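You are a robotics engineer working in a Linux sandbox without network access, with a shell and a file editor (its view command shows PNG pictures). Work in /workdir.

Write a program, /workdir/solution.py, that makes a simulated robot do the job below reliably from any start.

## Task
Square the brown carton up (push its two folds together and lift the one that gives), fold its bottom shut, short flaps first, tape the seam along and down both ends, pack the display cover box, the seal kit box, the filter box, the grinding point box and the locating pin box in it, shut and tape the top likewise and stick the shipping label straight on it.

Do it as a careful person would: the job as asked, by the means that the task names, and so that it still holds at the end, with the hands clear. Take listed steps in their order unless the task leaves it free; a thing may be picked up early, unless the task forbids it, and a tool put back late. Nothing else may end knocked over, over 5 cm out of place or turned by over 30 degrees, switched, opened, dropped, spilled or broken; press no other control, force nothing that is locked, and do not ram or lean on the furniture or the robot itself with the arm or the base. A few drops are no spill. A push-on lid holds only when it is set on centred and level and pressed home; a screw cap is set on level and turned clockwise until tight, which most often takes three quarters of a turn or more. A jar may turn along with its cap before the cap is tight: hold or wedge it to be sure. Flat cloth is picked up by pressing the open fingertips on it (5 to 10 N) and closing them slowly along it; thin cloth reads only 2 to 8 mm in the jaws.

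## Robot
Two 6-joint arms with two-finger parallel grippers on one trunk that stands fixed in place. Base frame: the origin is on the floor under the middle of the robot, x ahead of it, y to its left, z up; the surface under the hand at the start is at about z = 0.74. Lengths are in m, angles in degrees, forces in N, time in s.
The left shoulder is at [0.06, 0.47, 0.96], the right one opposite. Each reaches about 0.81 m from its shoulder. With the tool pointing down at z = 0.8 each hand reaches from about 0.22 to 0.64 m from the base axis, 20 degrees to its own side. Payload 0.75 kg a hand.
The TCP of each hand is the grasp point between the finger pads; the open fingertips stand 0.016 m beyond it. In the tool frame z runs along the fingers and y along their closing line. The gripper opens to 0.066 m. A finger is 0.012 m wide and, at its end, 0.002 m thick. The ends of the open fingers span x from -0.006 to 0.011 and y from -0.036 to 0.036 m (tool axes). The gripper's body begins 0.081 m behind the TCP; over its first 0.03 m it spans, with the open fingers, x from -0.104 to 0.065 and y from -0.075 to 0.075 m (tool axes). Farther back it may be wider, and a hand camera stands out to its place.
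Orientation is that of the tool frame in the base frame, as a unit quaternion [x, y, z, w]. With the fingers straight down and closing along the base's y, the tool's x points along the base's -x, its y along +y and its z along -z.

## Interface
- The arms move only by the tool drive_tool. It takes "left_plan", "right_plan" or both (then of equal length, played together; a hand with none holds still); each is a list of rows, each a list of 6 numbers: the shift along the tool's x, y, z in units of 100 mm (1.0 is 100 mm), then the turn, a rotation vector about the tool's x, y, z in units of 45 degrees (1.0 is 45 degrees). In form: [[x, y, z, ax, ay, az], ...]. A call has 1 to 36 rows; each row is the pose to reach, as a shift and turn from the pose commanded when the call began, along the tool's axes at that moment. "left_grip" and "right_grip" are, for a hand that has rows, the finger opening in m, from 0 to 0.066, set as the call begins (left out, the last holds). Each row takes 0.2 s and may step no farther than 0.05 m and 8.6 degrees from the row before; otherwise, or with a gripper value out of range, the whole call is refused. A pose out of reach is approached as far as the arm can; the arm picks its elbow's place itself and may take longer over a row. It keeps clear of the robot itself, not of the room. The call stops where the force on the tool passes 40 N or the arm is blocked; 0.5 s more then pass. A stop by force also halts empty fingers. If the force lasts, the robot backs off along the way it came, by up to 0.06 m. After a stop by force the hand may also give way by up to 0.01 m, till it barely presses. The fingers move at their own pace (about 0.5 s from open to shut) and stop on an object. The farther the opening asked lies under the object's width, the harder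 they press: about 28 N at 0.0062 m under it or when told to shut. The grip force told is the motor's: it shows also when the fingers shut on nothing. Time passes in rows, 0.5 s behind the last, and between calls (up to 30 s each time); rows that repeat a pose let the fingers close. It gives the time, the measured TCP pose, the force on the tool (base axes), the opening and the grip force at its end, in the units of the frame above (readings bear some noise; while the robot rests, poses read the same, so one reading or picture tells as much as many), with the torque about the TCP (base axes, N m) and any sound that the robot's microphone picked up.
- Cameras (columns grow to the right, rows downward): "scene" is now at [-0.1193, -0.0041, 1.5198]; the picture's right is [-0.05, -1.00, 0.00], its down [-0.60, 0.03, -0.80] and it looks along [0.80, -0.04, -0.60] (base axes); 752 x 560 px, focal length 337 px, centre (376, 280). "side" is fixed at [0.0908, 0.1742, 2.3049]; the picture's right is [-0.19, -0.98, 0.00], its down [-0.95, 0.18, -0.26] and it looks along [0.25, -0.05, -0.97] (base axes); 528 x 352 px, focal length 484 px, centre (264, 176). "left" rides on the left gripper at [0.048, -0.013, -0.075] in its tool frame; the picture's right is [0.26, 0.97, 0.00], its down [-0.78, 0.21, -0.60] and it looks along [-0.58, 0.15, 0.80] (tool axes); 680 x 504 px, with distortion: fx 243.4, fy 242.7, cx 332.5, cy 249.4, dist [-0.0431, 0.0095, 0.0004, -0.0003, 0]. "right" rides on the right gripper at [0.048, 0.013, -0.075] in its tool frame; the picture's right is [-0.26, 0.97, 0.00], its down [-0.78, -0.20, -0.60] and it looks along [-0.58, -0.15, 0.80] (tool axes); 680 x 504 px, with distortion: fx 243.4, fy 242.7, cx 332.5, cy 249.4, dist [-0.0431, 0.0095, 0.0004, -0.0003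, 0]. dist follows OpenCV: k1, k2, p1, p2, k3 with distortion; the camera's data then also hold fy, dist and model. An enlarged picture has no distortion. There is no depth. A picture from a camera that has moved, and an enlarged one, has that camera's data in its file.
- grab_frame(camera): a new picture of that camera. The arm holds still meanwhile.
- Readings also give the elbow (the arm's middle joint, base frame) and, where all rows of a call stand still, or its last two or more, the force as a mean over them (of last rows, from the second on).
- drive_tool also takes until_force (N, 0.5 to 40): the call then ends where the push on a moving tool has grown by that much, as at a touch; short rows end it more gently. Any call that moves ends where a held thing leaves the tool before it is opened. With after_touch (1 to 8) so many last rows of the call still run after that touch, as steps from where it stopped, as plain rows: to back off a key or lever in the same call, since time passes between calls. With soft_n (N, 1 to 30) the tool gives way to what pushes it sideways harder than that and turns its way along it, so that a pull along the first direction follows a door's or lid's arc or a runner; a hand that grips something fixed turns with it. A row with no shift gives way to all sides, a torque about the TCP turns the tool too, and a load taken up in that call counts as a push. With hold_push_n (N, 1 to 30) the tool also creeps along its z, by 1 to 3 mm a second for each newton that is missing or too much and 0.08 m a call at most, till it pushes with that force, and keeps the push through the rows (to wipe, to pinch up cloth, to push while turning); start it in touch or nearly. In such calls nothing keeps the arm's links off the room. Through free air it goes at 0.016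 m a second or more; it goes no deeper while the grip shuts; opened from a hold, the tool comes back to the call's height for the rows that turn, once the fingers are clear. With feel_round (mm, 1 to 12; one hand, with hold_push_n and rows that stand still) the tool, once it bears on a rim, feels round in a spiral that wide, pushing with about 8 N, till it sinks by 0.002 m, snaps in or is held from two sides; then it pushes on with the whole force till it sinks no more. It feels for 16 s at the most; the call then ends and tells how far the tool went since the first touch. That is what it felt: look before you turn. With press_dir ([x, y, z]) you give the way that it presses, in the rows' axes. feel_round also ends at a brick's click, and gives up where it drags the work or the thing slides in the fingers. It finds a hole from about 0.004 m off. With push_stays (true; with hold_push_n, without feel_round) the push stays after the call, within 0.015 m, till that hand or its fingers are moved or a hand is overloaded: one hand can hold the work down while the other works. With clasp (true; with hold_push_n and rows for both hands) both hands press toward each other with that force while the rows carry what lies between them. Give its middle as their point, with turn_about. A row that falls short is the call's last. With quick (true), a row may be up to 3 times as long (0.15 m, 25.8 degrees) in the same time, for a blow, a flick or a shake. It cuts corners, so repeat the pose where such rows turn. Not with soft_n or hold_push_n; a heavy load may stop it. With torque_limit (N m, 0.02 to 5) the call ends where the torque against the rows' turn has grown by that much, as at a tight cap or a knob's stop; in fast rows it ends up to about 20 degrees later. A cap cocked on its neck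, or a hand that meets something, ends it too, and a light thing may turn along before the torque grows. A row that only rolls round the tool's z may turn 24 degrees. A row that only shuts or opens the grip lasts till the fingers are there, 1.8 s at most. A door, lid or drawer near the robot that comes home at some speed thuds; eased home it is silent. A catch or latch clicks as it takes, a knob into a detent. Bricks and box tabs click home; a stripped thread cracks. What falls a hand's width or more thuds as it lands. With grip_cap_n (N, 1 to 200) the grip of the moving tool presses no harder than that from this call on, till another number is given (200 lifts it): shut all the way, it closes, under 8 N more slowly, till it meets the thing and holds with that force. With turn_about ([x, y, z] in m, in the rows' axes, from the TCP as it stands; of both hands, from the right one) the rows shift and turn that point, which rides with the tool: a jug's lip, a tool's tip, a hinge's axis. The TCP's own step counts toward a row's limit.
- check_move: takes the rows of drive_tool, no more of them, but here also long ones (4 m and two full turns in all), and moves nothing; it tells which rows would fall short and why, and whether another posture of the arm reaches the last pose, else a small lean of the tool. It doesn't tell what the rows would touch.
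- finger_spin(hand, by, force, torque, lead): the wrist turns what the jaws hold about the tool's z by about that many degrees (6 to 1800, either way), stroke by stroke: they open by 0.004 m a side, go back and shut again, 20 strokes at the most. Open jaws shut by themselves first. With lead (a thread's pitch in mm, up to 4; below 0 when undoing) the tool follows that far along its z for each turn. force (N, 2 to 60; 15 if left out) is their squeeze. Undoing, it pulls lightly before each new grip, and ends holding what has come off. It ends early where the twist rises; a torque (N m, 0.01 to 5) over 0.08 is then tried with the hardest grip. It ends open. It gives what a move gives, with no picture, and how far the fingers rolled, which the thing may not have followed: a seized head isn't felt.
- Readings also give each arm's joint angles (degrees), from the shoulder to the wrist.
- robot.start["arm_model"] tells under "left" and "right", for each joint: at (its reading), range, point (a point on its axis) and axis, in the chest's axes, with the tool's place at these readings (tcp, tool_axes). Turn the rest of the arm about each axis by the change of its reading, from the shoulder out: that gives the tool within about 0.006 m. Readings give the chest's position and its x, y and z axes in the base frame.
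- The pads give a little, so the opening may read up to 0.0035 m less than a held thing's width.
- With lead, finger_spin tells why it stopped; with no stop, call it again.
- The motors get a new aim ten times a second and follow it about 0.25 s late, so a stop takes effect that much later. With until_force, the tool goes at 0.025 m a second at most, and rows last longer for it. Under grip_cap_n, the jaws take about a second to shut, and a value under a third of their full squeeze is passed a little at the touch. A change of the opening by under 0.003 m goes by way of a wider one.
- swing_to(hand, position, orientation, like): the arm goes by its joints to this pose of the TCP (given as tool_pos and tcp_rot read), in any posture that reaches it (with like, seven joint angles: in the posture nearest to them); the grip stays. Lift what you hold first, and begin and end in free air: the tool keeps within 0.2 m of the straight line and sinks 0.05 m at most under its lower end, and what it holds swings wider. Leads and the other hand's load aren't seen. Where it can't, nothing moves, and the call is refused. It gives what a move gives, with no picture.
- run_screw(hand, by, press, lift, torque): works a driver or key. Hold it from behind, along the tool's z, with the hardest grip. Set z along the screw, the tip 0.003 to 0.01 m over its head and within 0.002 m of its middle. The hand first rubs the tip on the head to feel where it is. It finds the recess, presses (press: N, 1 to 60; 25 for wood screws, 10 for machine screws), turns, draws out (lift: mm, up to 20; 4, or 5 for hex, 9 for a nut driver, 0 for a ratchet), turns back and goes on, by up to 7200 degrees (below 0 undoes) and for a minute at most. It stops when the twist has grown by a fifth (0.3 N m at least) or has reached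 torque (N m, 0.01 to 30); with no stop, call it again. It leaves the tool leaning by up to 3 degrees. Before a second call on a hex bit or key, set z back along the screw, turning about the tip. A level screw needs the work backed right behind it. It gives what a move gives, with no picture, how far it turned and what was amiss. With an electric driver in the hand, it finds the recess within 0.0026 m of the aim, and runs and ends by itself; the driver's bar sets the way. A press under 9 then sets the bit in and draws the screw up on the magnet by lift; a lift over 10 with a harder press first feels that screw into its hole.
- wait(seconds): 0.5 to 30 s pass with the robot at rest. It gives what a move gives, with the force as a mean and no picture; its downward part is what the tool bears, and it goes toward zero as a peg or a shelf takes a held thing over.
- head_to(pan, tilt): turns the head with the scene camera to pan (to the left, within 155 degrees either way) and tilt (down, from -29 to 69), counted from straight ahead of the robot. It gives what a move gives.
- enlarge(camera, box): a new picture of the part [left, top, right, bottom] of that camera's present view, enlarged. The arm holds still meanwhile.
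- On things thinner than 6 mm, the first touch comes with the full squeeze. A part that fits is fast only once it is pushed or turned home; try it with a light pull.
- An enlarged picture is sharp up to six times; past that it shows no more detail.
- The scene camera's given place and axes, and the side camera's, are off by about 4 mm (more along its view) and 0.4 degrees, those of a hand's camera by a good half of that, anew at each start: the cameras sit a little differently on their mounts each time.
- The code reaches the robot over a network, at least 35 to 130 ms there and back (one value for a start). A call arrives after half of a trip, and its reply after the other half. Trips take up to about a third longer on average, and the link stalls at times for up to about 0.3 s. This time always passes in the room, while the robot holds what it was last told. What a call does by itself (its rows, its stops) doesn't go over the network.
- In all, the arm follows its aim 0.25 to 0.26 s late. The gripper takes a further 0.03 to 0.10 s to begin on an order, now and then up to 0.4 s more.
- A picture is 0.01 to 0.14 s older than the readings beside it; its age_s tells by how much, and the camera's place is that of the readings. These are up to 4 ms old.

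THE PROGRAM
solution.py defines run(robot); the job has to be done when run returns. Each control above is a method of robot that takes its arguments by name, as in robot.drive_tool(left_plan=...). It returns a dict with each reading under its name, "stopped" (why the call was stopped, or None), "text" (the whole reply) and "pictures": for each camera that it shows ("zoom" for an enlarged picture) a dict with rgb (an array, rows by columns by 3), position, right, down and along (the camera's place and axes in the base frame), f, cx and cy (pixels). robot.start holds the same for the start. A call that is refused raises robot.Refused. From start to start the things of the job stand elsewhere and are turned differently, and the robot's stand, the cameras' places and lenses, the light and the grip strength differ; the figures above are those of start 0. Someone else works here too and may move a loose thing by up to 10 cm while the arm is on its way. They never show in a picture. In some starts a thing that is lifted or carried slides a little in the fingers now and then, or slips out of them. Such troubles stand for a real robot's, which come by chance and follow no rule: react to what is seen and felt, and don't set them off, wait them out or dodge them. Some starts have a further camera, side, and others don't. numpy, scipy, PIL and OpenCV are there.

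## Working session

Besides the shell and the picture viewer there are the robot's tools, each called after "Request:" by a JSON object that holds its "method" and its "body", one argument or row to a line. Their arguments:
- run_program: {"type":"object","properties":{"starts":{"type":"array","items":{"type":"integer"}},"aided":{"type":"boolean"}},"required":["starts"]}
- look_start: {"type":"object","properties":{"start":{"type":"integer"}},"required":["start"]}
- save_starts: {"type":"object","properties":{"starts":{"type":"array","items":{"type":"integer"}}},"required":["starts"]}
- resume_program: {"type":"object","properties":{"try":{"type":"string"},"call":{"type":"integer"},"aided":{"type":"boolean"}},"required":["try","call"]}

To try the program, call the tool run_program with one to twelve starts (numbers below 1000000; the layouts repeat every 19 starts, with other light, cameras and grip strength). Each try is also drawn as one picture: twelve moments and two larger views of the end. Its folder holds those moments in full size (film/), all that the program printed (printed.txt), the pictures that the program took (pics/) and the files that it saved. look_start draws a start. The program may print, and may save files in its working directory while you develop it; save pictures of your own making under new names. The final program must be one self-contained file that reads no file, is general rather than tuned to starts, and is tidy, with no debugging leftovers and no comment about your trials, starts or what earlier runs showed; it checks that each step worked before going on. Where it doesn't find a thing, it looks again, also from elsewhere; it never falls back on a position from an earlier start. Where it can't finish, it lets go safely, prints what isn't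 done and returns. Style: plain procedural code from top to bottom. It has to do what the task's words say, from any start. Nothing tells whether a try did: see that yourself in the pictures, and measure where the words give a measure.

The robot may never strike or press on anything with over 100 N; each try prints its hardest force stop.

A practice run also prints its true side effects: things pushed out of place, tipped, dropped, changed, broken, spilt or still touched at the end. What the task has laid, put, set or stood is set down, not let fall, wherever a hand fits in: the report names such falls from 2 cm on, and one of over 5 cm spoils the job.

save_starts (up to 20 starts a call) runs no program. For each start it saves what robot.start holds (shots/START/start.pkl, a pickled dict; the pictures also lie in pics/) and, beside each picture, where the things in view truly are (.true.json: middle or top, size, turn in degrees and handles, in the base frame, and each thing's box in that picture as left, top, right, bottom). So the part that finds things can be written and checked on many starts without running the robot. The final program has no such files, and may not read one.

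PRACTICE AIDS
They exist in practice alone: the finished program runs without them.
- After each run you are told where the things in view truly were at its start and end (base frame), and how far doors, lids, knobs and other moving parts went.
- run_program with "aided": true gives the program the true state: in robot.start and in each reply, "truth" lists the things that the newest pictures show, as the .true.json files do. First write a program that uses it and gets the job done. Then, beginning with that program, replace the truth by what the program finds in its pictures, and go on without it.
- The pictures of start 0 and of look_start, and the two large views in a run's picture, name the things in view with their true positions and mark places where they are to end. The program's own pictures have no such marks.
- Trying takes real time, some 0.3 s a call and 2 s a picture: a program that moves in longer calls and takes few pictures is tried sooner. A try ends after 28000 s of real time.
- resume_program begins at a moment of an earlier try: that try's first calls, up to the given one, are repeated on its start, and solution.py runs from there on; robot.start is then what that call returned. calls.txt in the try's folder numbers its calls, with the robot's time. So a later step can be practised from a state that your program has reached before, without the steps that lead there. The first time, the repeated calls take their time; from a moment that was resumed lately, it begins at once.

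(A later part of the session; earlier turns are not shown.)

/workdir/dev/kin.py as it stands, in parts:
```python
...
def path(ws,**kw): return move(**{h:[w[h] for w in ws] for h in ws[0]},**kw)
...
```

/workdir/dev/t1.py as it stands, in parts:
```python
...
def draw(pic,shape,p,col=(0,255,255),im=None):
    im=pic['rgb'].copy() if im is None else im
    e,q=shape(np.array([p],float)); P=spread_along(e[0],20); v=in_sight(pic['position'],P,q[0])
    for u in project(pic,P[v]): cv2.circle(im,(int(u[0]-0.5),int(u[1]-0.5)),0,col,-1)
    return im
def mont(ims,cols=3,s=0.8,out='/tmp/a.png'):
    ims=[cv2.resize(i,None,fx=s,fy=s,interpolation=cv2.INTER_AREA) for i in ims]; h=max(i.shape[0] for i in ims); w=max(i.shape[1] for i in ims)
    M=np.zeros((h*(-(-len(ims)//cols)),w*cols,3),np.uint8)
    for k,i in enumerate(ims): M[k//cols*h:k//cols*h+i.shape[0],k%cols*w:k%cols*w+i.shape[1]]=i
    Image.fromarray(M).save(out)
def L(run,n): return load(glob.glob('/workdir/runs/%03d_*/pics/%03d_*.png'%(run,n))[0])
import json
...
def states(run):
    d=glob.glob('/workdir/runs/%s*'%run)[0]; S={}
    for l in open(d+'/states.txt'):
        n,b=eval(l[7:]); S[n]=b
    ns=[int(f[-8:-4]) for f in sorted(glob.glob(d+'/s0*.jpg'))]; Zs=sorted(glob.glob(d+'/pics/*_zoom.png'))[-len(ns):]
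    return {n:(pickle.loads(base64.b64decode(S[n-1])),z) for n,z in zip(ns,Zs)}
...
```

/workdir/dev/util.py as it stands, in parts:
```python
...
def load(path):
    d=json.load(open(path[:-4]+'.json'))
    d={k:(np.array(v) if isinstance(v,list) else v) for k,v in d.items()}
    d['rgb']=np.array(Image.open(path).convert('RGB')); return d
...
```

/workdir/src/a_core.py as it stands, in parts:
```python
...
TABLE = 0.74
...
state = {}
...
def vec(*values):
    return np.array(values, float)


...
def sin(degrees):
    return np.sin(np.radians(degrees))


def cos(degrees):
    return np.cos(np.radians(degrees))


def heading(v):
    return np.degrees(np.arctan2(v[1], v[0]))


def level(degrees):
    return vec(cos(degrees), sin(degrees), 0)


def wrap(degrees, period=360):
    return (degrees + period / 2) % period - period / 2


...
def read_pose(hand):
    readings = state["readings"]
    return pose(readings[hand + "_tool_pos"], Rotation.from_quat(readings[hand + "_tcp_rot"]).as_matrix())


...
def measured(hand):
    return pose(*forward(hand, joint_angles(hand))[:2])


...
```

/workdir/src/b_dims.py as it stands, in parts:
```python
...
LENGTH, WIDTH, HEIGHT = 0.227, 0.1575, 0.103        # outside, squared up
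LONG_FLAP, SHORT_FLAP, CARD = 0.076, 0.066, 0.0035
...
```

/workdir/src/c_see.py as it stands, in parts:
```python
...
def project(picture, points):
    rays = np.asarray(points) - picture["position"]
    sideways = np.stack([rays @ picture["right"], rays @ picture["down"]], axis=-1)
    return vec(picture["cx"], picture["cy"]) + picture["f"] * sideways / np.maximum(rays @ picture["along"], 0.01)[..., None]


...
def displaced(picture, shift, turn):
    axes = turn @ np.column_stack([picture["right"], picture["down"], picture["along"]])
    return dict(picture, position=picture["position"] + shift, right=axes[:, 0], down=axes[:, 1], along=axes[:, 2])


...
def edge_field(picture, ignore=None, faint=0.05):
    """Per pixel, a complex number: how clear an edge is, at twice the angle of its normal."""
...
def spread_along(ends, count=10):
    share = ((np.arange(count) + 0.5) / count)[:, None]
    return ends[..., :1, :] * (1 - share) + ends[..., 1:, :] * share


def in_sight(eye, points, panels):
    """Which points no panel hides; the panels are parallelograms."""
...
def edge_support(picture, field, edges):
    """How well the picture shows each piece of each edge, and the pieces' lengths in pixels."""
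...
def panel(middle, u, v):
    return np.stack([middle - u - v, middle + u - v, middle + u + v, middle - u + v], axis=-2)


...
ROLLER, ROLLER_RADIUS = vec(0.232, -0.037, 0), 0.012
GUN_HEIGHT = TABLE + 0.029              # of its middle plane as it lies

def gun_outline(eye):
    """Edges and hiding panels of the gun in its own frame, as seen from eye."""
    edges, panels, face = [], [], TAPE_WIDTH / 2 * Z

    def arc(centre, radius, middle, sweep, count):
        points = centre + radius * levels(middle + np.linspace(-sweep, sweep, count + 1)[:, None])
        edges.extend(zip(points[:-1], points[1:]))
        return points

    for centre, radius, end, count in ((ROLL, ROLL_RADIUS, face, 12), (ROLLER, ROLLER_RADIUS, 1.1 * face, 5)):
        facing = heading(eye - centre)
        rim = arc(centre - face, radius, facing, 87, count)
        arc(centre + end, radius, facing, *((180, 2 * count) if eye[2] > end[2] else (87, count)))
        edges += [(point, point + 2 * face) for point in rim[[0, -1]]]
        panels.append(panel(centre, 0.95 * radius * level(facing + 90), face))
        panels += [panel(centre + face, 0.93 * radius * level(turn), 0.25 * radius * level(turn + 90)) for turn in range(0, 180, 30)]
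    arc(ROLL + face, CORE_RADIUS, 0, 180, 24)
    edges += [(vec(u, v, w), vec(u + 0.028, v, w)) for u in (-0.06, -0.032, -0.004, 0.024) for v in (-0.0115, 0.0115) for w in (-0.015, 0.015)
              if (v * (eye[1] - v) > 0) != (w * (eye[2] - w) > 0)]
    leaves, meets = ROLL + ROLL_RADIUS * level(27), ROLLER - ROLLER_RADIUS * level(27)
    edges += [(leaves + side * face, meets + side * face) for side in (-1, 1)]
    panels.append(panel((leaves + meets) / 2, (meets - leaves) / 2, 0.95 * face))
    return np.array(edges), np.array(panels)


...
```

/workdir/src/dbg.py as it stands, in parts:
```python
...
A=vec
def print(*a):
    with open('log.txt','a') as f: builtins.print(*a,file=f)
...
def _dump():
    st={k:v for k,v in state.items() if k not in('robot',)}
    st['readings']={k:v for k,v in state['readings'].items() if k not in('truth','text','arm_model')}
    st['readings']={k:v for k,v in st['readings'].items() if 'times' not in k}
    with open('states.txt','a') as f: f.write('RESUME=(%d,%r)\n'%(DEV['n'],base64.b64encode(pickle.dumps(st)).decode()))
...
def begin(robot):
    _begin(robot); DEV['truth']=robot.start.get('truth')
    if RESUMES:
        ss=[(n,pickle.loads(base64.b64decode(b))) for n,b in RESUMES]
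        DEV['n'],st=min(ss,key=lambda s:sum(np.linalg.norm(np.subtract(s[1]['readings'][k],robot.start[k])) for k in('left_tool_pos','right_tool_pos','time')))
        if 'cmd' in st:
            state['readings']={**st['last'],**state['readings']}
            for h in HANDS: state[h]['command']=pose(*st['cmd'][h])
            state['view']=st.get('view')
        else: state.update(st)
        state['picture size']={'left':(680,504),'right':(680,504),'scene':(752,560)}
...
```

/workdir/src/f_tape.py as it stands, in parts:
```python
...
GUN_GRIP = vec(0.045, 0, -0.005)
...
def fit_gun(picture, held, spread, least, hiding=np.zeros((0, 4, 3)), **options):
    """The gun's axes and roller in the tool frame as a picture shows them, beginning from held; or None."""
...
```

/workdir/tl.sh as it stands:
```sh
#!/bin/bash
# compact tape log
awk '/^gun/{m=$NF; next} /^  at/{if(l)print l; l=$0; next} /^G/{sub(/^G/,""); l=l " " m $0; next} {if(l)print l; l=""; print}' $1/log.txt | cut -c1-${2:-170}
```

```bash
cd /workdir; ./tl.sh runs/080_start22 128 | sed -n '/MARK aside 271/,/TAPED/p' | tail -20; for s in 20 23; do echo "== $s"; ./tl.sh runs/080_start$s 118 | sed -n '/MARK shutting the bottom/,/TAPED/p' | grep -v "^ C=\|hub off" | head -52; done
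```

```text
  at 126 -6 -> 116 -4  0.29 h 117 0 -5 r30 y-1 n-1 | 134 -0 -12 r34 y-2 n-2 | tw-5 dr36
  at 126 -6 -> 115 -3  0.27 h 116 -0 -6 r30 y-1 n-2 | 134 -1 -14 r35 y-2 n-2 | tw-4 dr36
  at 126 -6 -> 109 -1  0.21 h 109 -7 -7 r30 y-2 n-2 | 135 4 -19 r37 y-0 n-1 | tw-2 dr38
  at 126 -27 -> 107 -22 rip 0.21 h 108 5 -25 r29 y1 n-0 | 133 12 -35 r35 y1 n0 | tw-1 dr37
  at 126 -27 -> 107 -25  0.22 h 103 1 -24 r28 y-1 n0 | 134 12 -37 r35 y1 n0 | tw-2 dr37
  at 126 -34 -> 103 -27  0.22 h 100 -0 -27 r27 y-1 n-0 | 135 14 -41 r36 y1 n-0 | tw-3 dr37
  at 126 -40 -> 100 -34  0.22 h 100 4 -33 r28 y-0 n0 | 134 16 -47 r36 y2 n0 | tw-3 dr37
  at 126 -46 -> 100 -39  0.22 h 101 -6 -40 r29 y-2 n-2 | 133 17 -51 r36 y2 n0 | tw-2 dr40
  at 126 -52 -> 101 -46  0.22 h 101 3 -46 r28 y-0 n-0 | 135 25 -57 r36 y3 n2 | tw-2 dr40
near wall -0.052 True
  at 126 -52 -> 100 -44 
  at 126 -52 -> 101 -45 
  at 126 -52 -> 104 -47 
   312 heard: snap
  at 126 -52 -> 108 -48 snap
  at 160 -52 -> 160 -51 
  at 170 50 -> 168 50  0.13 h 168 1 50 r60 y-1 n-2 | 202 22 57 r68 y-1 n2 | tw-2 dr40
match [  0.3777  -0.0214 -18.8322  -0.8342  89.9656  89.9589  89.9607  89.9924] 0.238
tape shows [1.03 1.03 1.04 1.05 1.07 1.09 1.11 1.13 1.15 1.16 1.17 1.23 1.22]
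TAPED False
== 20
MARK shutting the bottom 146 t 209.8
match [  0.422   -0.0323 -26.808    0.8843  89.9983  90.0363  90.3621  89.7898] 0.264
match [-0.0037  0.0005  0.      0.      0.      1.9619] 0.471
MARK gun 159 t 228.9
 0.24 h -154 9 25 r79 y-2 n-1 | -145 2 28 r82 y-0 n-3 | tw-3 dr44 0.43 s -150 -1 25 r80 y0 n-4 | -147 2 28 r81 y-1 n-3
  at -145 -27 -> -146 -24  0.27 h -145 -5 -23 r81 y0 n-4 | -140 1 -21 r83 y1 n-2 | tw0 dr48
  at -126 -27 -> -106 -30 rip 0.25 h -117 1 -26 r79 y-4 n-1 | -124 5 -30 r78 y-2 n1 | tw-4 dr48
  at -126 -27 -> -109 -29  0.27 h -122 2 -30 r78 y-5 n1 | -125 11 -32 r79 y-6 n4 | tw-10 dr46
  at -126 -34 -> -115 -38 rip 0.27 h -124 5 -39 r79 y-3 n1 | -125 11 -39 r80 y-2 n3 | tw-14 dr44
  at -126 -27 -> -124 -29 rip
  at -126 -5 -> -124 -8 rip 0.28 h -127 2 -10 r80 y-0 n-1 | -124 9 -9 r83 y-0 n1 | tw-15 dr43
  at -126 -2 -> -129 -3  0.28 h -128 -1 -4 r80 y1 n-3 | -124 9 -2 r82 y-1 n0 | tw-14 dr44
  at -126 13 -> -116 13 rip
  at -96 16 -> -89 15  0.26 h -78 -10 10 r83 y3 n-3 | -63 3 17 r89 y2 n-0 | tw-9 dr46 0.41 s -73 0 10 r84 y0 n-1 | -62
  at -94 12 -> -81 7 rip 0.27 h -79 2 6 r77 y-0 n-0 | -67 5 13 r82 y1 n-0 | tw-9 dr42
  at -70 12 -> -61 6 rip 0.28 h -60 6 6 r76 y-1 n-0 | -48 9 13 r81 y-2 n0 | tw-9 dr41
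  at -45 12 -> -37 6 rip 0.27 h -36 6 6 r76 y-0 n-0 | -25 8 13 r81 y2 n-0 | tw-9 dr40
match [  0.4237  -0.0316 -26.8776   0.2023  89.9768  90.0305  90.5586  89.9353] 0.31
MARK aside 188 t 259.1
  at -15 12 -> -7 6 rip
  at 15 12 -> 23 5 rip
  at 40 12 -> 48 5 rip
  at 65 12 -> 73 5 rip 0.28 h 75 8 5 r76 y-0 n0 | 87 9 14 r81 y1 n0 | tw-8 dr39
  at 90 12 -> 88 5 rip 0.27 h 89 7 6 r76 y-0 n-0 | 100 10 13 r80 y-0 n0 | tw-8 dr38
  at 90 12 -> 97 7  0.27 h 99 12 10 r51 y0 n1 | 105 11 12 r53 y-0 n1 | tw-9 dr35
  at 90 12 -> 95 7  0.3 h 92 7 12 r29 y-1 n1 | 98 8 10 r32 y-1 n1 | tw-11 dr33
  at 106 12 -> 104 10  0.3 h 102 7 12 r29 y-1 n0 | 110 6 10 r33 y0 n-0 | tw-12 dr32
  at 116 14 -> 118 15  0.08 h 118 1 15 r30 y-2 n-1 | 161 23 -15 r46 y18 n-6 | tw-12 dr32
  at 130 10 -> 130 11  0.08 h 130 -0 11 r30 y-2 n-1 | 171 23 -18 r46 y17 n-6 | tw-12 dr32
  at 126 -6 -> 126 -5  0.06 h 126 -1 -5 r30 y-2 n-1 | 169 22 -36 r46 y17 n-6 | tw-12 dr32
  at 126 -6 -> 107 -2  0.09 h 107 1 -2 r29 y-0 n-1 | 149 24 -33 r45 y19 n-6 | tw-12 dr32
  at 126 -6 -> 96 -1  0.08 h 96 3 -1 r28 y0 n-0 | 140 26 -33 r44 y19 n-5 | tw-12 dr32
  at 126 -6 -> 92 0  0.09 h 92 4 0 r27 y1 n-0 | 133 25 -31 r43 y20 n-6 | tw-12 dr32
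   214 heard: snap
  at 126 -27 -> 93 -20 snap 0.09 h 93 4 -20 r28 y1 n-0 | 135 28 -50 r44 y19 n-5 | tw-12 dr32
  at 126 -27 -> 93 -20  0.08 h 93 4 -20 r28 y1 n-0 | 133 29 -50 r43 y19 n-5 | tw-12 dr32
  at 126 -34 -> 93 -27  0.09 h 93 3 -27 r28 y1 n-0 | 135 27 -58 r44 y20 n-5 | tw-12 dr32
  at 126 -40 -> 93 -33  0.09 h 93 3 -33 r28 y1 n-0 | 134 28 -63 r43 y20 n-5 | tw-12 dr32
  at 126 -46 -> 93 -40  0.09 h 93 3 -40 r28 y1 n-0 | 134 28 -69 r43 y20 n-5 | tw-12 dr32
  at 126 -52 -> 93 -45  0.09 h 93 3 -45 r28 y1 n-0 | 133 29 -74 r43 y20 n-5 | tw-12 dr32
near wall -0.052 False
  at 126 -52 -> 99 -46 
  at 126 -52 -> 98 -45 
  at 126 -52 -> 100 -44 
  at 126 -52 -> 103 -43 
  at 160 -52 -> 160 -51 
  at 170 50 -> 167 50  0.06 h 167 0 50 r60 y-1 n-2 | 212 22 47 r74 y15 n2 | tw-12 dr32
match [  0.4249  -0.0294 -26.7673   0.3326  89.985   90.0136  89.8854  90.0638] 0.269
tape shows [1.06 1.07 1.09 1.1  1.12 1.14 1.16 1.17 1.18 1.19 1.2  1.   1.01]
TAPED False
== 23
MARK shutting the bottom 132 t 183.7
match [  0.3923  -0.0256 -23.6824  -0.0145  89.9443  90.0148  90.0103  89.4184] 0.267
match [-0.0033  0.0014  0.      0.      0.      3.7452] 0.478
MARK gun 145 t 203.4
 0.29 h -153 -1 25 r82 y-2 n-3 | -150 -4 28 r82 y-1 n-4 | tw-2 dr46 0.43 s -161 -5 27 r80 y-2 n-4 | -152 -4 28 r81 y-1
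  at -145 -27 -> -145 -26  0.3 h -145 -3 -26 r84 y-0 n-3 | -132 1 -24 r87 y-0 n-2 | tw-4 dr47
  at -126 -27 -> -111 -24 rip 0.26 h -119 0 -22 r83 y-2 n-2 | -118 -0 -26 r82 y-1 n-1 | tw-7 dr46
  at -126 -27 -> -117 -26  0.28 h -121 -3 -26 r83 y-1 n-2 | -118 -2 -30 r83 y-0 n-1 | tw-8 dr46
  at -126 -34 -> -119 -33  0.29 h -122 -3 -35 r84 y-1 n-2 | -119 -2 -38 r84 y-1 n-1 | tw-9 dr46
  at -126 -40 -> -121 -39 rip 0.3 h -124 -3 -39 r84 y-1 n-2 | -118 -4 -40 r84 y3 n-2 | tw-10 dr45
  at -126 -27 -> -122 -28 rip
  at -126 -5 -> -122 -6 rip 0.3 h -125 1 -8 r84 y-0 n-1 | -118 3 -8 r85 y0 n-1 | tw-11 dr45
  at -126 -2 -> -127 -1  0.31 h -127 -1 -2 r82 y0 n-2 | -118 -0 -1 r84 y3 n-2 | tw-11 dr45
  at -126 13 -> -120 14 
  at -96 16 -> -90 17  0.32 h -85 -8 14 r84 y1 n-3 | -69 -3 18 r88 y2 n-2 | tw-9 dr46 0.4 s -84 -4 14 r84 y0 n-2 | -69
  at -94 12 -> -84 11 rip 0.31 h -85 -1 10 r79 y-0 n-1 | -69 2 13 r83 y1 n-1 | tw-9 dr45
  at -70 12 -> -64 10 rip 0.31 h -62 6 10 r76 y-0 n0 | -45 7 13 r81 y0 n-0 | tw-9 dr43
  at -45 12 -> -38 10 rip 0.32 h -37 6 9 r76 y-0 n-0 | -20 9 13 r80 y-2 n-0 | tw-9 dr42
match [  0.3945  -0.0235 -23.0645   0.1014  89.9609  90.0507  90.2882  89.9033] 0.295
MARK aside 175 t 233.1
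  at -15 12 -> -8 9 rip
  at 15 12 -> 22 9 rip
  at 40 12 -> 47 9 rip
  at 65 12 -> 73 9 rip 0.31 h 75 6 8 r77 y0 n-0 | 96 8 14 r82 y1 n-0 | tw-8 dr40
  at 90 12 -> 88 9 rip 0.32 h 89 6 9 r75 y-0 n-1 | 111 7 14 r81 y-0 n-1 | tw-8 dr40
  at 90 12 -> 94 15  0.29 h 97 8 15 r51 y0 n0 | 117 7 11 r56 y1 n-0 | tw-7 dr37
  at 90 12 -> 95 9  0.3 h 91 10 18 r28 y-0 n2 | 105 9 9 r32 y-0 n1 | tw-11 dr34
  at 106 12 -> 101 13  0.31 h 97 6 18 r27 y-1 n1 | 110 4 10 r31 y-1 n-0 | tw-13 dr32
  at 116 14 -> 118 16  0.28 h 131 -0 0 r37 y1 n-4 | 149 -3 -7 r41 y1 n-5 | tw-6 dr31
  at 130 10 -> 129 9  0.29 h 128 1 10 r30 y-1 n-1 | 147 -1 0 r35 y-2 n-2 | tw-7 dr31
  at 126 -6 -> 125 -5  0.29 h 125 -2 -5 r30 y-2 n-1 | 144 -3 -14 r35 y-3 n-2 | tw-6 dr31
  at 126 -6 -> 117 -6  0.31 h 117 -1 -6 r30 y-1 n-1 | 136 -1 -16 r35 y-2 n-2 | tw-6 dr31
  at 126 -6 -> 113 -5  0.31 h 117 -1 -8 r30 y-1 n-2 | 137 0 -19 r36 y-1 n-2 | tw-4 dr31
  at 126 -6 -> 111 -3  0.3 h 116 3 -8 r31 y1 n-1 | 136 5 -19 r37 y1 n-1 | tw-2 dr30
  at 126 -27 -> 112 -22 rip 0.31 h 118 4 -29 r32 y1 n-2 | 136 6 -39 r37 y1 n-1 | tw1 dr29
  at 126 -27 -> 115 -26  0.31 h 119 4 -29 r31 y1 n-1 | 136 5 -39 r36 y1 n-1 | tw3 dr28
  at 126 -34 -> 119 -31 rip 0.33 h 120 3 -33 r30 y-0 n-1 | 135 5 -41 r35 y1 n-1 | tw4 dr27
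near wall -0.034 True
  at 126 -34 -> 119 -32 rip
   208 heard: snap
  at 126 -34 -> 119 -31 snap
  at 160 -34 -> 161 -34 
  at 170 50 -> 169 51  0.32 h 168 2 52 r60 y-1 n-2 | 186 1 51 r64 y-0 n-2 | tw3 dr27
match [  0.3965  -0.0214 -22.9047   0.0369  90.0095  89.9517  89.7416  89.9659] 0.266
tape shows [1.02 1.03 1.04 1.06 1.08 1.1  1.12 1.13 1.15 1.16 1.17 1.22 1.22]
TAPED False
```

```bash
cd /workdir; python3 - <<'P'
exec(open('/workdir/dev/t1.py').read())
def sk(s,ns):
    F=sorted(glob.glob(f'runs/080_start{s}/s0*.jpg'))
    return [cv2.imread(min(F,key=lambda f:abs(int(f[-8:-4])-n)))[:,:,::-1] for n in ns]
mont(sk(20,(163,200,202,208))+sk(22,(288,294,296,302))+sk(23,(149,196,202,206)),4,0.5)
P
```

```text
(no output)
```

View /tmp/a.png

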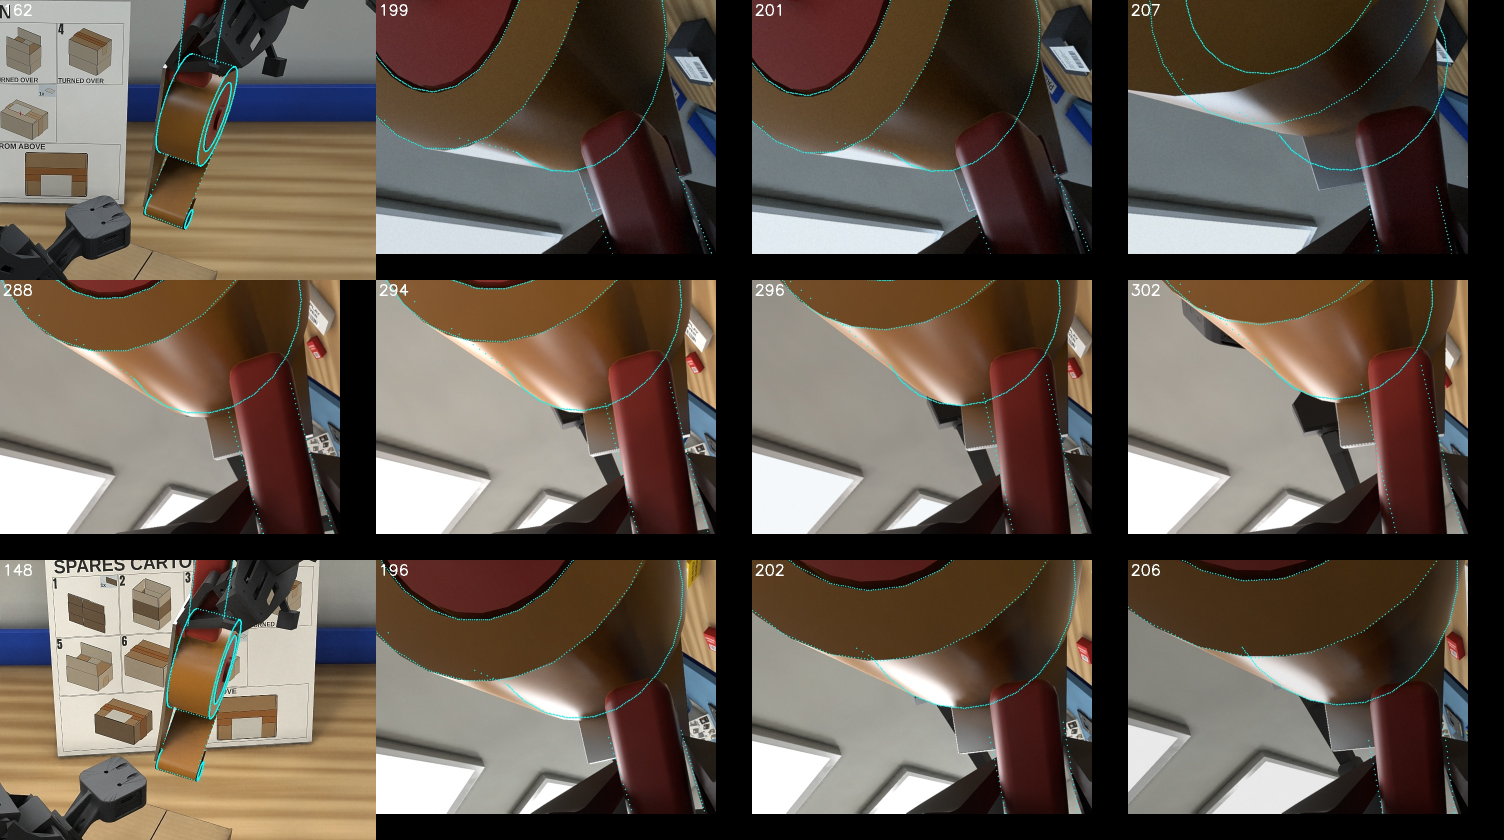

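```bash
cd /workdir; cat dev/util.py | head -30; cat > dev/g1.py <<'E'
exec(open('/workdir/dev/t1.py').read())
import re
def frames(run):
    "all follow_gun frames: n, state before, state after, picture path, log line"
    d='/workdir/runs/'+run; S={}
    for l in open(d+'/states.txt'):
        n,b=eval(l[7:]); S[n]=b
    calls=[l.split() for l in open(d+'/calls.txt')]
    en=[int(c[0]) for c in calls if c[-1]=='enlarge']
    Zs=sorted(glob.glob(d+'/pics/*_zoom.png'),key=lambda f:int(f.split('/')[-1].split('_')[0]))
    assert len(en)==len(Zs),(len(en),len(Zs))
    G=[l for l in open(d+'/log.txt') if l.startswith('G h')]
    out=[]
    for n,z in zip(en,Zs):
        st=pickle.loads(base64.b64decode(S[n-1]))
        if 'roll' not in st or not st['right']['load']: continue
        j=json.load(open(z[:-4]+'.json'))
        p=j.get('position') or j.get('pos')
        if np.linalg.norm(np.subtract(p,st['readings']['right_tool_pos']))<0.12 and n in S:
            out.append((n,st,pickle.loads(base64.b64decode(S[n])),z))
    assert len(G)==len(out),(len(G),len(out))
    return [o+(g,) for o,g in zip(out,G)]
def view(st,z):
    state.update(st); picture=load(z)
    read, true = read_pose('right'), measured('right'); turn = true[1] @ read[1].T
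    return displaced(picture, true[0] + turn @ (picture["position"] - read[0]) - picture["position"], turn)
def ortho(pic,held,w):
    position,tool,_=measured('right'); axes,roller=held; o=position+tool@(roller-axes@ROLLER); A=tool@axes
    u,v=np.mgrid[0.14:-0.01:-0.0003,0.06:-0.05:-0.0003]
    P=o+np.stack([u,v,w+0*u],-1)@A.T
    im=cv2.remap(pic['rgb'],np.float32(project(pic,P)-0.5),None,cv2.INTER_LINEAR)
    im=np.uint8(255*(im/255.)**0.6)
    for k in range(0,15): im[int(k*0.01/0.0003),::4]=(0,255,255) if k!=14 else (255,255,0)
    for k in range(0,11): im[::4,int(k*0.01/0.0003)]=(0,255,255) if k!=6 else (255,255,0)
    return im
E
cat > dev/t2.py <<'E'
exec(open('/workdir/dev/g1.py').read())
ims=[]
F=frames('080_start23')
for w in (0.0175,-0.026):
  for k in (0,5,14,23):
    n,st,st2,z,g=F[k]; pic=view(st,z); ims.append(ortho(pic,st2['roll'],w))
    if w>0: print(n,g,(measured('right')[1]@st2['roll'][0]).T@(pic['position']-(measured('right')[0]+measured('right')[1]@(st2['roll'][1]-st2['roll'][0]@ROLLER))), st2['roll'][0].T@(-(st2['roll'][1]-st2['roll'][0]@ROLLER)))
mont(ims,4,1.0)
E
python3 dev/t2.py
```

```text
import numpy as np, json, cv2
from PIL import Image
def load(path):
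    d=json.load(open(path[:-4]+'.json'))
    d={k:(np.array(v) if isinstance(v,list) else v) for k,v in d.items()}
    d['rgb']=np.array(Image.open(path).convert('RGB')); return d
def proj(pic,P):
    d=np.asarray(P,float)-pic['position']
    u,v,w=d@pic['right'],d@pic['down'],d@pic['along']
    x,y=u/w,v/w
    if 'dist' in pic:
        k1,k2,p1,p2,k3=pic['dist']; r2=x*x+y*y; g=1+k1*r2+k2*r2*r2
        x,y=x*g+2*p1*x*y+p2*(r2+2*x*x),y*g+p1*(r2+2*y*y)+2*p2*x*y
    return np.stack([pic['cx']+pic['f']*x,pic['cy']+pic.get('fy',pic['f'])*y],-1)
def ray(pic,u,v):
    return pic['along']+pic['right']*(u-pic['cx'])/pic['f']+pic['down']*(v-pic['cy'])/pic['f']
def onz(pic,u,v,z):
    d=ray(pic,u,v); return pic['position']+d*(z-pic['position'][2])/d[2]
def topview(pic,x0,x1,y0,y1,z,res,grid=0.02):
    xs=np.arange(x1,x0,-res); ys=np.arange(y1,y0,-res)
    P=np.stack(np.broadcast_arrays(xs[:,None],ys[None,:],z),-1)
    uv=proj(pic,P).astype(np.float32)-0.5
    im=cv2.remap(pic['rgb'],uv[...,0],uv[...,1],cv2.INTER_LINEAR)
    if grid:
        o=im.copy()
        for x in np.arange(np.ceil(x0/grid)*grid,x1,grid):
            r=int(round((x1-x)/res)); cv2.line(o,(0,r),(im.shape[1],r),(0,255,255),1); cv2.putText(im,'%.2f'%x,(0,r),0,0.4,(0,0,0));cv2.putText(o,'%.2f'%x,(0,r),0,0.4,(0,0,0))
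        for y in np.arange(np.ceil(y0/grid)*grid,y1,grid):
            c=int(round((y1-y)/res)); cv2.line(o,(c,0),(c,im.shape[0]),(0,255,255),1); cv2.putText(im,'%.2f'%y,(c-15,10),0,0.35,(0,0,0));cv2.putText(o,'%.2f'%y,(c-15,10),0,0.35,(0,0,0))
        im=cv2.addWeighted(im,0.7,o,0.3,0)
147 G h -153 -1 25 r82 y-2 n-3 | -150 -4 28 r82 y-1 n-4 | tw-2 dr46
 [ 0.019  -0.0144  0.0696] [ 0.0401  0.0004 -0.0163]
158 G h -124 -3 -39 r84 y-1 n-2 | -118 -4 -40 r84 y3 n-2 | tw-10 dr45
 [ 0.0214 -0.0169  0.067 ] [ 0.0421  0.0011 -0.0185]
184 G h 97 8 15 r51 y0 n0 | 117 7 11 r56 y1 n-0 | tw-7 dr37
 [ 0.028  -0.0142  0.0762] [ 0.0361  0.0016 -0.0121]
202 G h 118 4 -29 r32 y1 n-2 | 136 6 -39 r37 y1 n-1 | tw1 dr29
 [ 0.0407 -0.0057  0.0775] [ 0.0357  0.0012 -0.0117]
```

View /tmp/a.png

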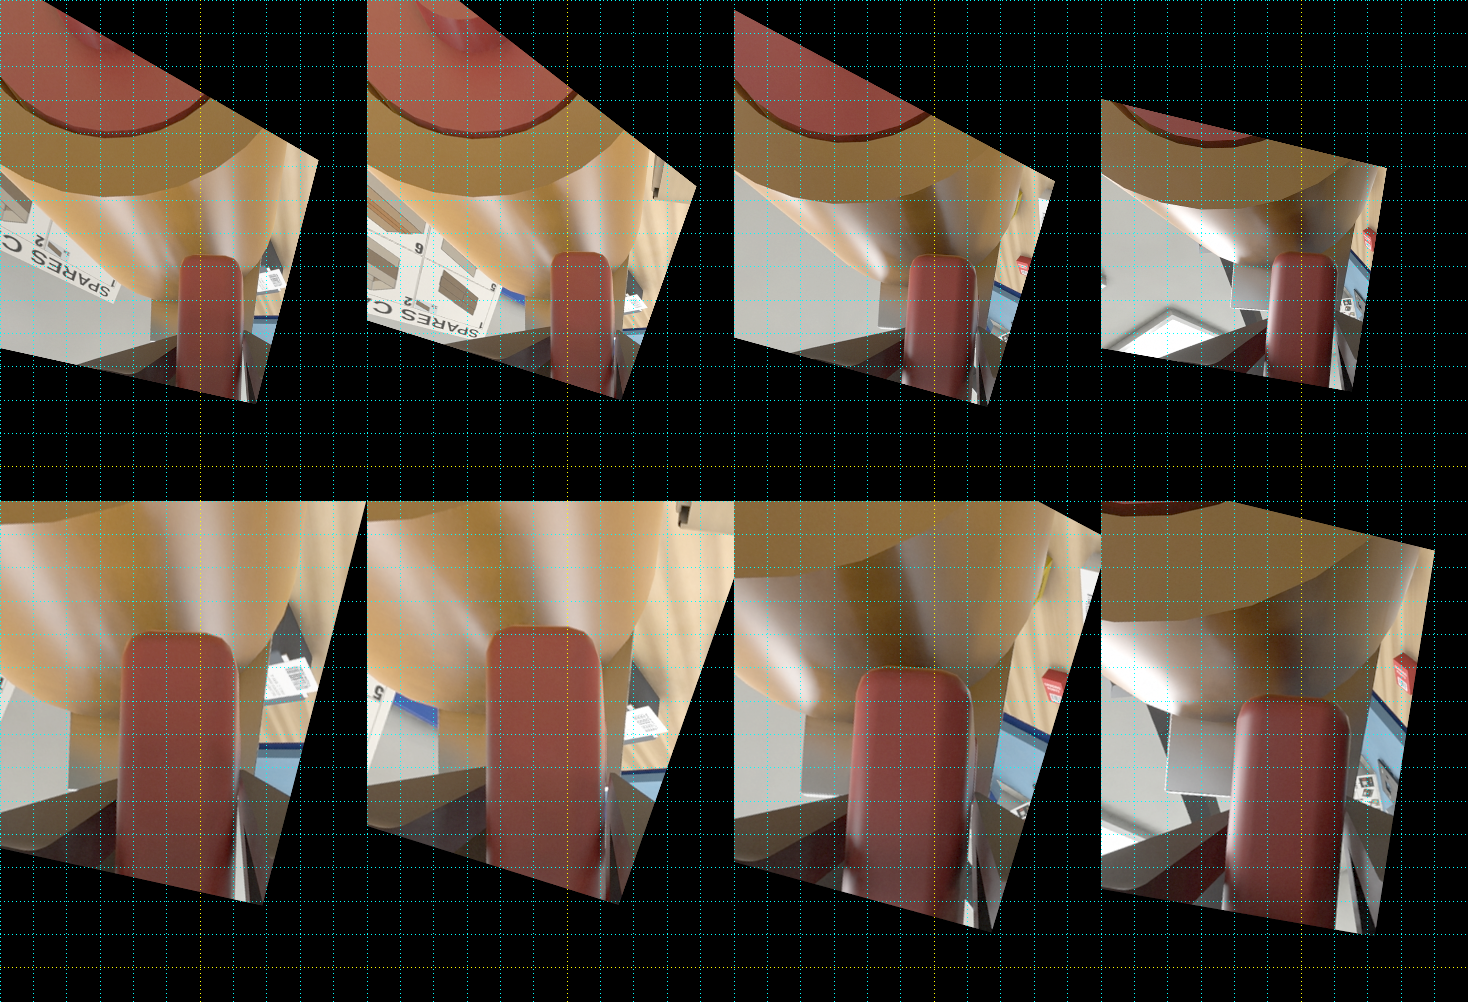

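```bash
cd /workdir; cat > dev/t2.py <<'E'
exec(open('/workdir/dev/g1.py').read())
D=[]
for run,ks in (('080_start23',(0,3,5,9,14,17,20,23,25)),('080_start31',(0,3,7,12,16,18)),('080_start20',(0,4,9,14)),('080_start24',(0,4,9,14,18))):
    F=frames(run)
    for k in ks:
        n,st,st2,z,g=F[k]; pic=view(st,z); position,tool,_=measured('right'); axes,roller=st2['roll']
        o=position+tool@(roller-axes@ROLLER); A=tool@axes
        # camera in gun frame
        p=dict(pic,position=A.T@(pic['position']-o),right=A.T@pic['right'],down=A.T@pic['down'],along=A.T@pic['along'])
        f=edge_field(pic); D.append([p,{b:cv2.GaussianBlur(np.float32(np.dstack([f.real,f.imag])),(0,0),b) for b in (8,4,2)},np.zeros(6)])
G0=vec(0.0122,0.003,0.0635,0.016, -0.026,0.053,0.039,0.0,-0.0165,-0.022)
GS=vec(0.002,0.01,0.004,0.008, 0.004,0.004,0.004,0.003,0.004,0.004)
def extra(g):
    hv,ws,ue,we,wp,uc,vc,dv,v0,v1=g
    E=[((u,s*hv,ws),(u+0.02,s*hv,ws)) for s in (-1,1) for u in (0.024,0.044)]+[((ue,-0.005,we),(ue,0.005,we))]
    E+=[((uc,vc,wp),(uc+0.02,vc+dv,wp)),((uc,vc,wp),(uc,0.025,wp)),((0.067,v0,wp),(0.095,v1,wp))]
    return np.array(E)
def moved(E,x): 
    return (E-GUN_GRIP)@Rotation.from_rotvec(x[3:],degrees=True).as_matrix().T+GUN_GRIP+x[:3]
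BASE=[]
for p,_,_ in D:
    e,q=gun_outline(p['position']); e=e[abs(abs(e[:,0,2])-0.015)>1e-6]
    BASE.append((e,in_sight(p['position'],spread_along(e),q)*(abs(spread_along(project(p,e))/vec(680,504)-0.5)<0.5).all(-1)))
def sc(i,g,x,b,base=True):
    p,f,_=D[i]; s,l=edge_support(p,f[b],moved(extra(g),x)[None]); t=(s*l).sum()
    if base: s,l=edge_support(p,f[b],moved(BASE[i][0],x)[None]); t+=(s*l*BASE[i][1]).sum()
    return t/1e4
g=G0.copy(); PS=vec(.002,.002,.002,2,2,2)
for b in (8,8,4,4,4,2,2,2):
    g=G0+GS*optimize.minimize(lambda y:-np.mean([sc(i,G0+GS*y,D[i][2],b,False) for i in range(len(D))])+0.001*y@y,(g-G0)/GS,method='Powell',options=dict(maxfev=400,xtol=0.02)).x
    for i in range(len(D)):
        D[i][2]=PS*optimize.minimize(lambda y:-sc(i,g,PS*y,b)+0.001*y@y,D[i][2]/PS,method='Powell',options=dict(maxfev=300,xtol=0.02)).x
    print(b,g,np.mean([sc(i,g,D[i][2],b,False) for i in range(len(D))]),np.mean([d[2] for d in D],0),flush=True)
ims=[]
for i in (0,4,8,12,14,17,20,23):
    p=D[i][0]; im=np.uint8(255*(p['rgb']/255.)**0.6)
    for u in project(p,np.r_[spread_along(moved(extra(g),D[i][2]),12).reshape(-1,3),spread_along(moved(BASE[i][0],D[i][2]))[BASE[i][1]]]): cv2.circle(im,(int(u[0]),int(u[1])),1,(0,255,255),-1)
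    ims.append(im)
mont(ims,4,0.55)
E
time python3 dev/t2.py
```

```text
8 [ 0.0117  0.0048  0.0645  0.0154 -0.0228  0.0518  0.039  -0.0009 -0.0173 -0.0226] 0.212677574612252 [ 0.0001 -0.0001  0.0002  0.134   0.0127  0.127 ]
8 [ 0.0114  0.0057  0.0649  0.0149 -0.0223  0.0518  0.0386 -0.0009 -0.0171 -0.0223] 0.21652579902032035 [ 0.0001 -0.0002  0.0002  0.1698  0.0432  0.2109]
4 [ 0.0112  0.0071  0.0653  0.0147 -0.0226  0.052   0.0384 -0.0011 -0.0175 -0.022 ] 0.29521116663805974 [ 0.0001 -0.0002  0.0001  0.2425  0.2428  0.281 ]
4 [ 0.0112  0.0073  0.0654  0.0146 -0.0226  0.0523  0.0383 -0.0011 -0.0176 -0.0221] 0.29788998582433335 [ 0.0002 -0.0002  0.      0.3355  0.3169  0.4221]
4 [ 0.0112  0.0075  0.0654  0.0145 -0.0226  0.0524  0.0383 -0.0011 -0.0176 -0.0221] 0.29859812857917717 [ 0.0003 -0.0002  0.      0.3369  0.3091  0.4282]
2 [ 0.0111  0.008   0.0658  0.0143 -0.0226  0.0526  0.0382 -0.0012 -0.0177 -0.0221] 0.3575501272218721 [ 0.0005 -0.0001 -0.0002  0.4326  0.3457  0.5856]
2 [ 0.011   0.0083  0.0658  0.0142 -0.0227  0.0526  0.0382 -0.0013 -0.0179 -0.0224] 0.36302289155823236 [ 0.0005 -0.0001 -0.0003  0.4394  0.3478  0.5973]
2 [ 0.011   0.0083  0.0659  0.0141 -0.0229  0.0526  0.0383 -0.0013 -0.0179 -0.0224] 0.3629768760014776 [ 0.0005 -0.0001 -0.0003  0.4637  0.3587  0.5933]
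real	0m18.025s
user	0m16.226s
sys	0m0.386s
```

View /tmp/a.png

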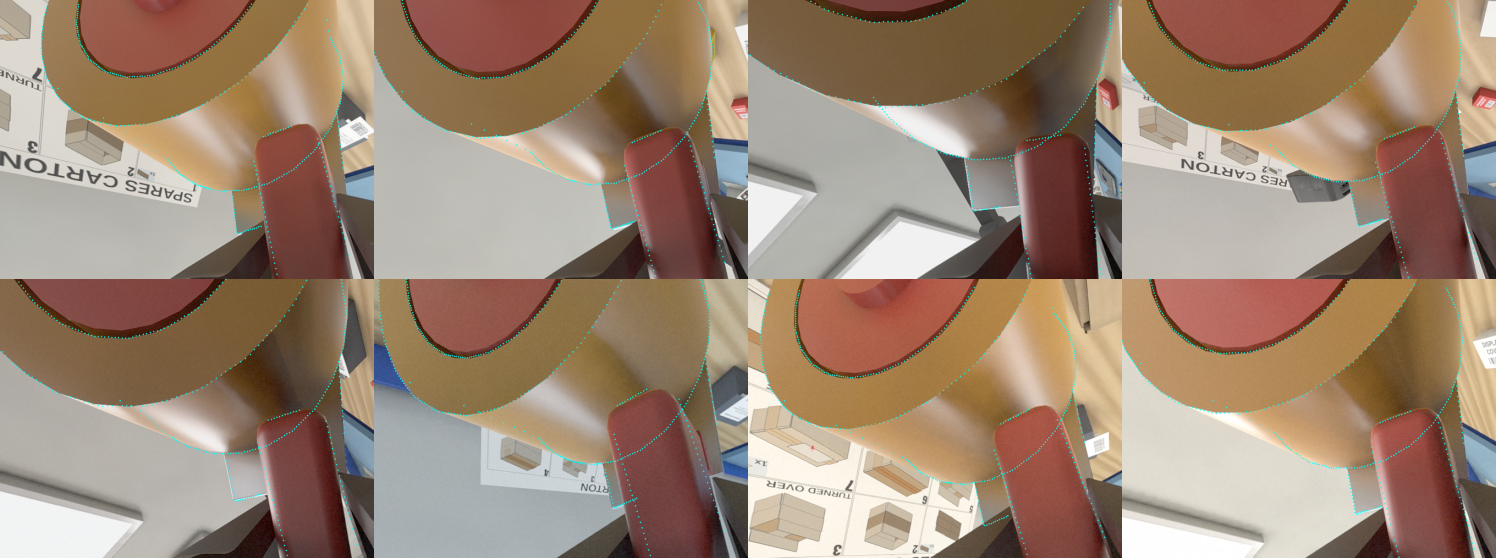

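```bash
cd /workdir; cp -r src /tmp/src_080; python3 - <<'P'
f='src/c_see.py'; s=open(f).read()
s=s.replace('''        facing = heading(eye - centre)
        rim = arc(centre - face, radius, facing, 87, count)
        arc(centre + end, radius, facing, *((180, 2 * count) if eye[2] > end[2] else (87, count)))
''','''        facing, sweep = heading(eye - centre), np.degrees(np.arccos(min(radius / np.linalg.norm((eye - centre)[:2]), 0.9)))
        rim = arc(centre - face, radius, facing, sweep, count)
        arc(centre + end, radius, facing, *((180, 2 * count) if eye[2] > end[2] else (sweep, count)))
''')
s=s.replace('''        panels.append(panel(centre, 0.95 * radius * level(facing + 90), face))
''','''        panels.append(panel(centre, 0.95 * radius * sin(sweep) * level(facing + 90), face))
''')
old=s[s.index('    edges += [(vec(u, v, w), vec(u + 0.028'):s.index('    leaves, meets =')]
new='''    section = sorted((vec(0, 0.012 * cos(turn), 0.0175 * sin(turn)) for turn in range(0, 360, 10)),
                     key=lambda point: wrap(heading((point - eye)[1:]) - heading(-eye[1:])))
    edges += [(side + u * X, side + (u + 0.02) * X) for side in (section[0], section[-1]) for u in np.linspace(-0.056, 0.044, 6)]
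    edges += [(vec(0.0655, -0.005, 0.0145), vec(0.0655, 0.005, 0.0145))]
    panels.append(panel(0.45 * (section[0] + section[-1]), 0.064 * X, 0.45 * (section[0] - section[-1])))
    edges += [(vec(*start, -0.0226), vec(*end, -0.0226)) for start, end in PLATE_EDGES]
'''
s=s.replace(old,new)
s=s.replace('''GUN_HEIGHT =''','''PLATE_EDGES = (((0.0525, 0.038), (0.0725, 0.037)), ((0.0525, 0.038), (0.0525, 0.025)), ((0.067, -0.0177), (0.095, -0.022)))
GUN_HEIGHT =''')
open(f,'w').write(s)
P
cat > dev/g2.py <<'E'
exec(open('/workdir/dev/g1.py').read())
import sys,os
def episodes():
    if os.path.exists('/tmp/eps.pkl'): return pickle.load(open('/tmp/eps.pkl','rb'))
    E=[]
    for run in ['080_start%d'%s for s in (22,31,27,19,20,23,24,25)]+['079_start%d'%s for s in (21,22,31)]:
        last=None
        for n,st,st2,z,g in frames(run):
            if last is None or n-last>25: E.append((run,[]))
            last=n; m=g.split('|')[1].split()
            if len(m)<6: continue
            c,a=st['carton']; top=c+(TABLE+HEIGHT+st['bottom up']*LONG_FLAP)*Z
            state.update(st); P=top+(-a*float(m[0])+np.cross(Z,-a)*float(m[1])+Z*float(m[2]))/1000
            p,R,_=measured('right'); E[-1][1].append((n,st,z,R.T@(P-p),st2['roll'][1]))
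    pickle.dump(E,open('/tmp/eps.pkl','wb')); return E
def track(ep,N=32):
    run,F=ep; held=F[0][1]['roll']; out=[]
    for k,(n,st,z,true,old) in enumerate(F[:N]):
        pic=view(st,z); MER.clear(); held=STEP(pic,held,k==0); out.append(np.r_[held[1]-true,old-true,MER[-1]])
    out=np.array(out); out[:,:6]-=np.median(out[:12,:6],0)
    e,o=1000*np.linalg.norm(out[:,:3],axis=1),1000*np.linalg.norm(out[:,3:6],axis=1)
    return '%s %d new med %.1f max %.0f | old med %.1f max %.0f | merit %.2f..%.2f '%(run[-7:],F[0][0],np.median(e),e.max(),np.median(o),o.max(),out[:,6].min(),np.median(out[:,6]))+' '.join('%d:%.0f(%.2f)'%(F[i][0],e[i],out[i,6]) for i in range(len(e)) if e[i]>9)[:110]
MER=[]
def note(*a):
    if a[0]=='gun': MER.append(a[2])
def sketch(*a): pass
def STEP(pic,held,first):
    return fit_gun(pic,held,(0.006,0.003 if first else 0.0005,0.006,2 if first else 0.5,10,12),0.2,blurs=(20,9,4),rows=160,rounds=18) or fit_gun(pic,held,(0.008,0.001,0.008,1,16,30),0.2,blurs=(30,15,8,4),rows=300,rounds=22) or held
if len(sys.argv)>1: exec(open(sys.argv[1]).read())
if __name__=='__main__':
    import multiprocessing as mp; cv2.setNumThreads(1)
    with mp.Pool(2) as P:
        for l in P.imap(track,episodes()): print(l,flush=True)
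E
export OMP_NUM_THREADS=1 OPENBLAS_NUM_THREADS=1; time python3 dev/g2.py
```

```text
start22 206 new med 6.3 max 13 | old med 11.4 max 21 | merit 0.28..0.38 212:10(0.31) 230:10(0.33) 233:11(0.34) 235:10(0.35) 248:13(0.28) 265:10(0.34) 267:9(0.35) 278:9(0.37)
start31 147 new med 5.4 max 12 | old med 9.9 max 32 | merit 0.27..0.35 199:11(0.28) 203:9(0.29) 205:11(0.29) 207:10(0.29) 213:12(0.31) 223:9(0.27)
start27 149 new med 4.0 max 10 | old med 9.2 max 13 | merit 0.34..0.37 155:10(0.34) 169:10(0.36) 172:9(0.36)
start19 150 new med 5.1 max 15 | old med 9.8 max 16 | merit 0.30..0.36 155:15(0.30) 157:14(0.30) 159:12(0.33)
start19 386 new med 2.9 max 11 | old med 8.1 max 13 | merit 0.33..0.36 392:9(0.33) 394:10(0.35) 424:11(0.33)
start20 161 new med 11.3 max 55 | old med 15.5 max 59 | merit 0.15..0.24 167:10(0.33) 179:11(0.26) 182:11(0.26) 184:11(0.28) 186:9(0.27) 193:10(0.28) 203:53(0.17) 205:52(0.17) 207:54(
start20 606 new med 13.6 max 57 | old med 18.5 max 64 | merit 0.15..0.25 630:14(0.24) 633:16(0.23) 635:14(0.23) 637:14(0.26) 644:12(0.26) 646:11(0.27) 654:55(0.15) 656:55(0.15) 658:57
start23 147 new med 4.6 max 11 | old med 9.1 max 15 | merit 0.29..0.36 152:11(0.29)
start24 148 new med 5.8 max 10 | old med 9.6 max 15 | merit 0.28..0.36 154:10(0.30) 156:9(0.28) 158:9(0.31)
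start24 380 new med 7.5 max 11 | old med 12.9 max 20 | merit 0.27..0.36 400:11(0.34) 403:11(0.35) 431:11(0.33) 434:10(0.34) 436:11(0.34) 438:10(0.36) 445:9(0.36) 447:11(0.37) 455:10(
start25 146 new med 3.9 max 40 | old med 9.2 max 45 | merit 0.08..0.37 151:9(0.24) 178:40(0.08) 218:14(0.38)
start21 153 new med 3.7 max 11 | old med 6.5 max 14 | merit 0.25..0.35 158:11(0.34) 160:11(0.34) 217:10(0.25)
start21 380 new med 3.7 max 13 | old med 6.1 max 19 | merit 0.22..0.35 432:13(0.24) 434:12(0.25) 436:13(0.27) 438:11(0.29) 443:11(0.25)
start22 147 new med 3.7 max 13 | old med 57.5 max 86 | merit 0.23..0.35 153:13(0.29)
start31 148 new med 4.8 max 58 | old med 65.8 max 109 | merit 0.16..0.36 153:10(0.31) 198:58(0.16)
real	3m29.861s
user	6m30.686s
sys	0m2.521s
```

```bash
cd /workdir; cat > /tmp/x.py <<'E'
def sketch(pic,shape,p): SKS.append(draw(dict(pic,rgb=np.uint8(255*(pic['rgb']/255.)**0.6)),shape,p))
def go():
  for ep in episodes():
    if ep[0]=='080_start20':
        F=ep[1]; k=[i for i,f in enumerate(F) if f[0] in(201,652)][0]
        held=F[k][1]['roll']; pic=view(F[k-1][1],F[k-1][2]); held=STEP(pic,held,True); print(MER); MER.clear()
        n,st,z,true,old=F[k+1]; pic=view(st,z)
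        for sp in ((0.008,0.001,0.008,1,16,30),(0.01,0.004,0.01,10,16,30),(0.02,0.008,0.02,20,20,35)):
            r=fit_gun(pic,held,sp,0,blurs=(30,15,8,4),rows=300,rounds=25); print(n,MER[-1],((r[1]-true)*1000).round(),Rotation.from_matrix(r[0]@held[0].T).as_rotvec(degrees=True).round(),st['readings']['right_grip_width'])
  mont(SKS,4,0.55)
go(); sys.exit()
E
python3 dev/g2.py /tmp/x.py
```

```text
[np.float64(0.35)]
203 0.18 [  8. -20.  11.] [ 0. 11. 10.] 0.0201
203 0.3 [  8. -14.   1.] [ 9. 11. 15.] 0.0201
203 0.3 [  8. -14.   1.] [ 9. 11. 15.] 0.0201
[np.float64(0.18), np.float64(0.3), np.float64(0.3), np.float64(0.36)]
654 0.18 [  9. -16.   8.] [ 1. 12. 11.] 0.0205
654 0.27 [  9. -15.   4.] [ 6. 12. 13.] 0.0205
654 0.28 [ 10. -16.   4.] [ 7. 12. 13.] 0.0205
```

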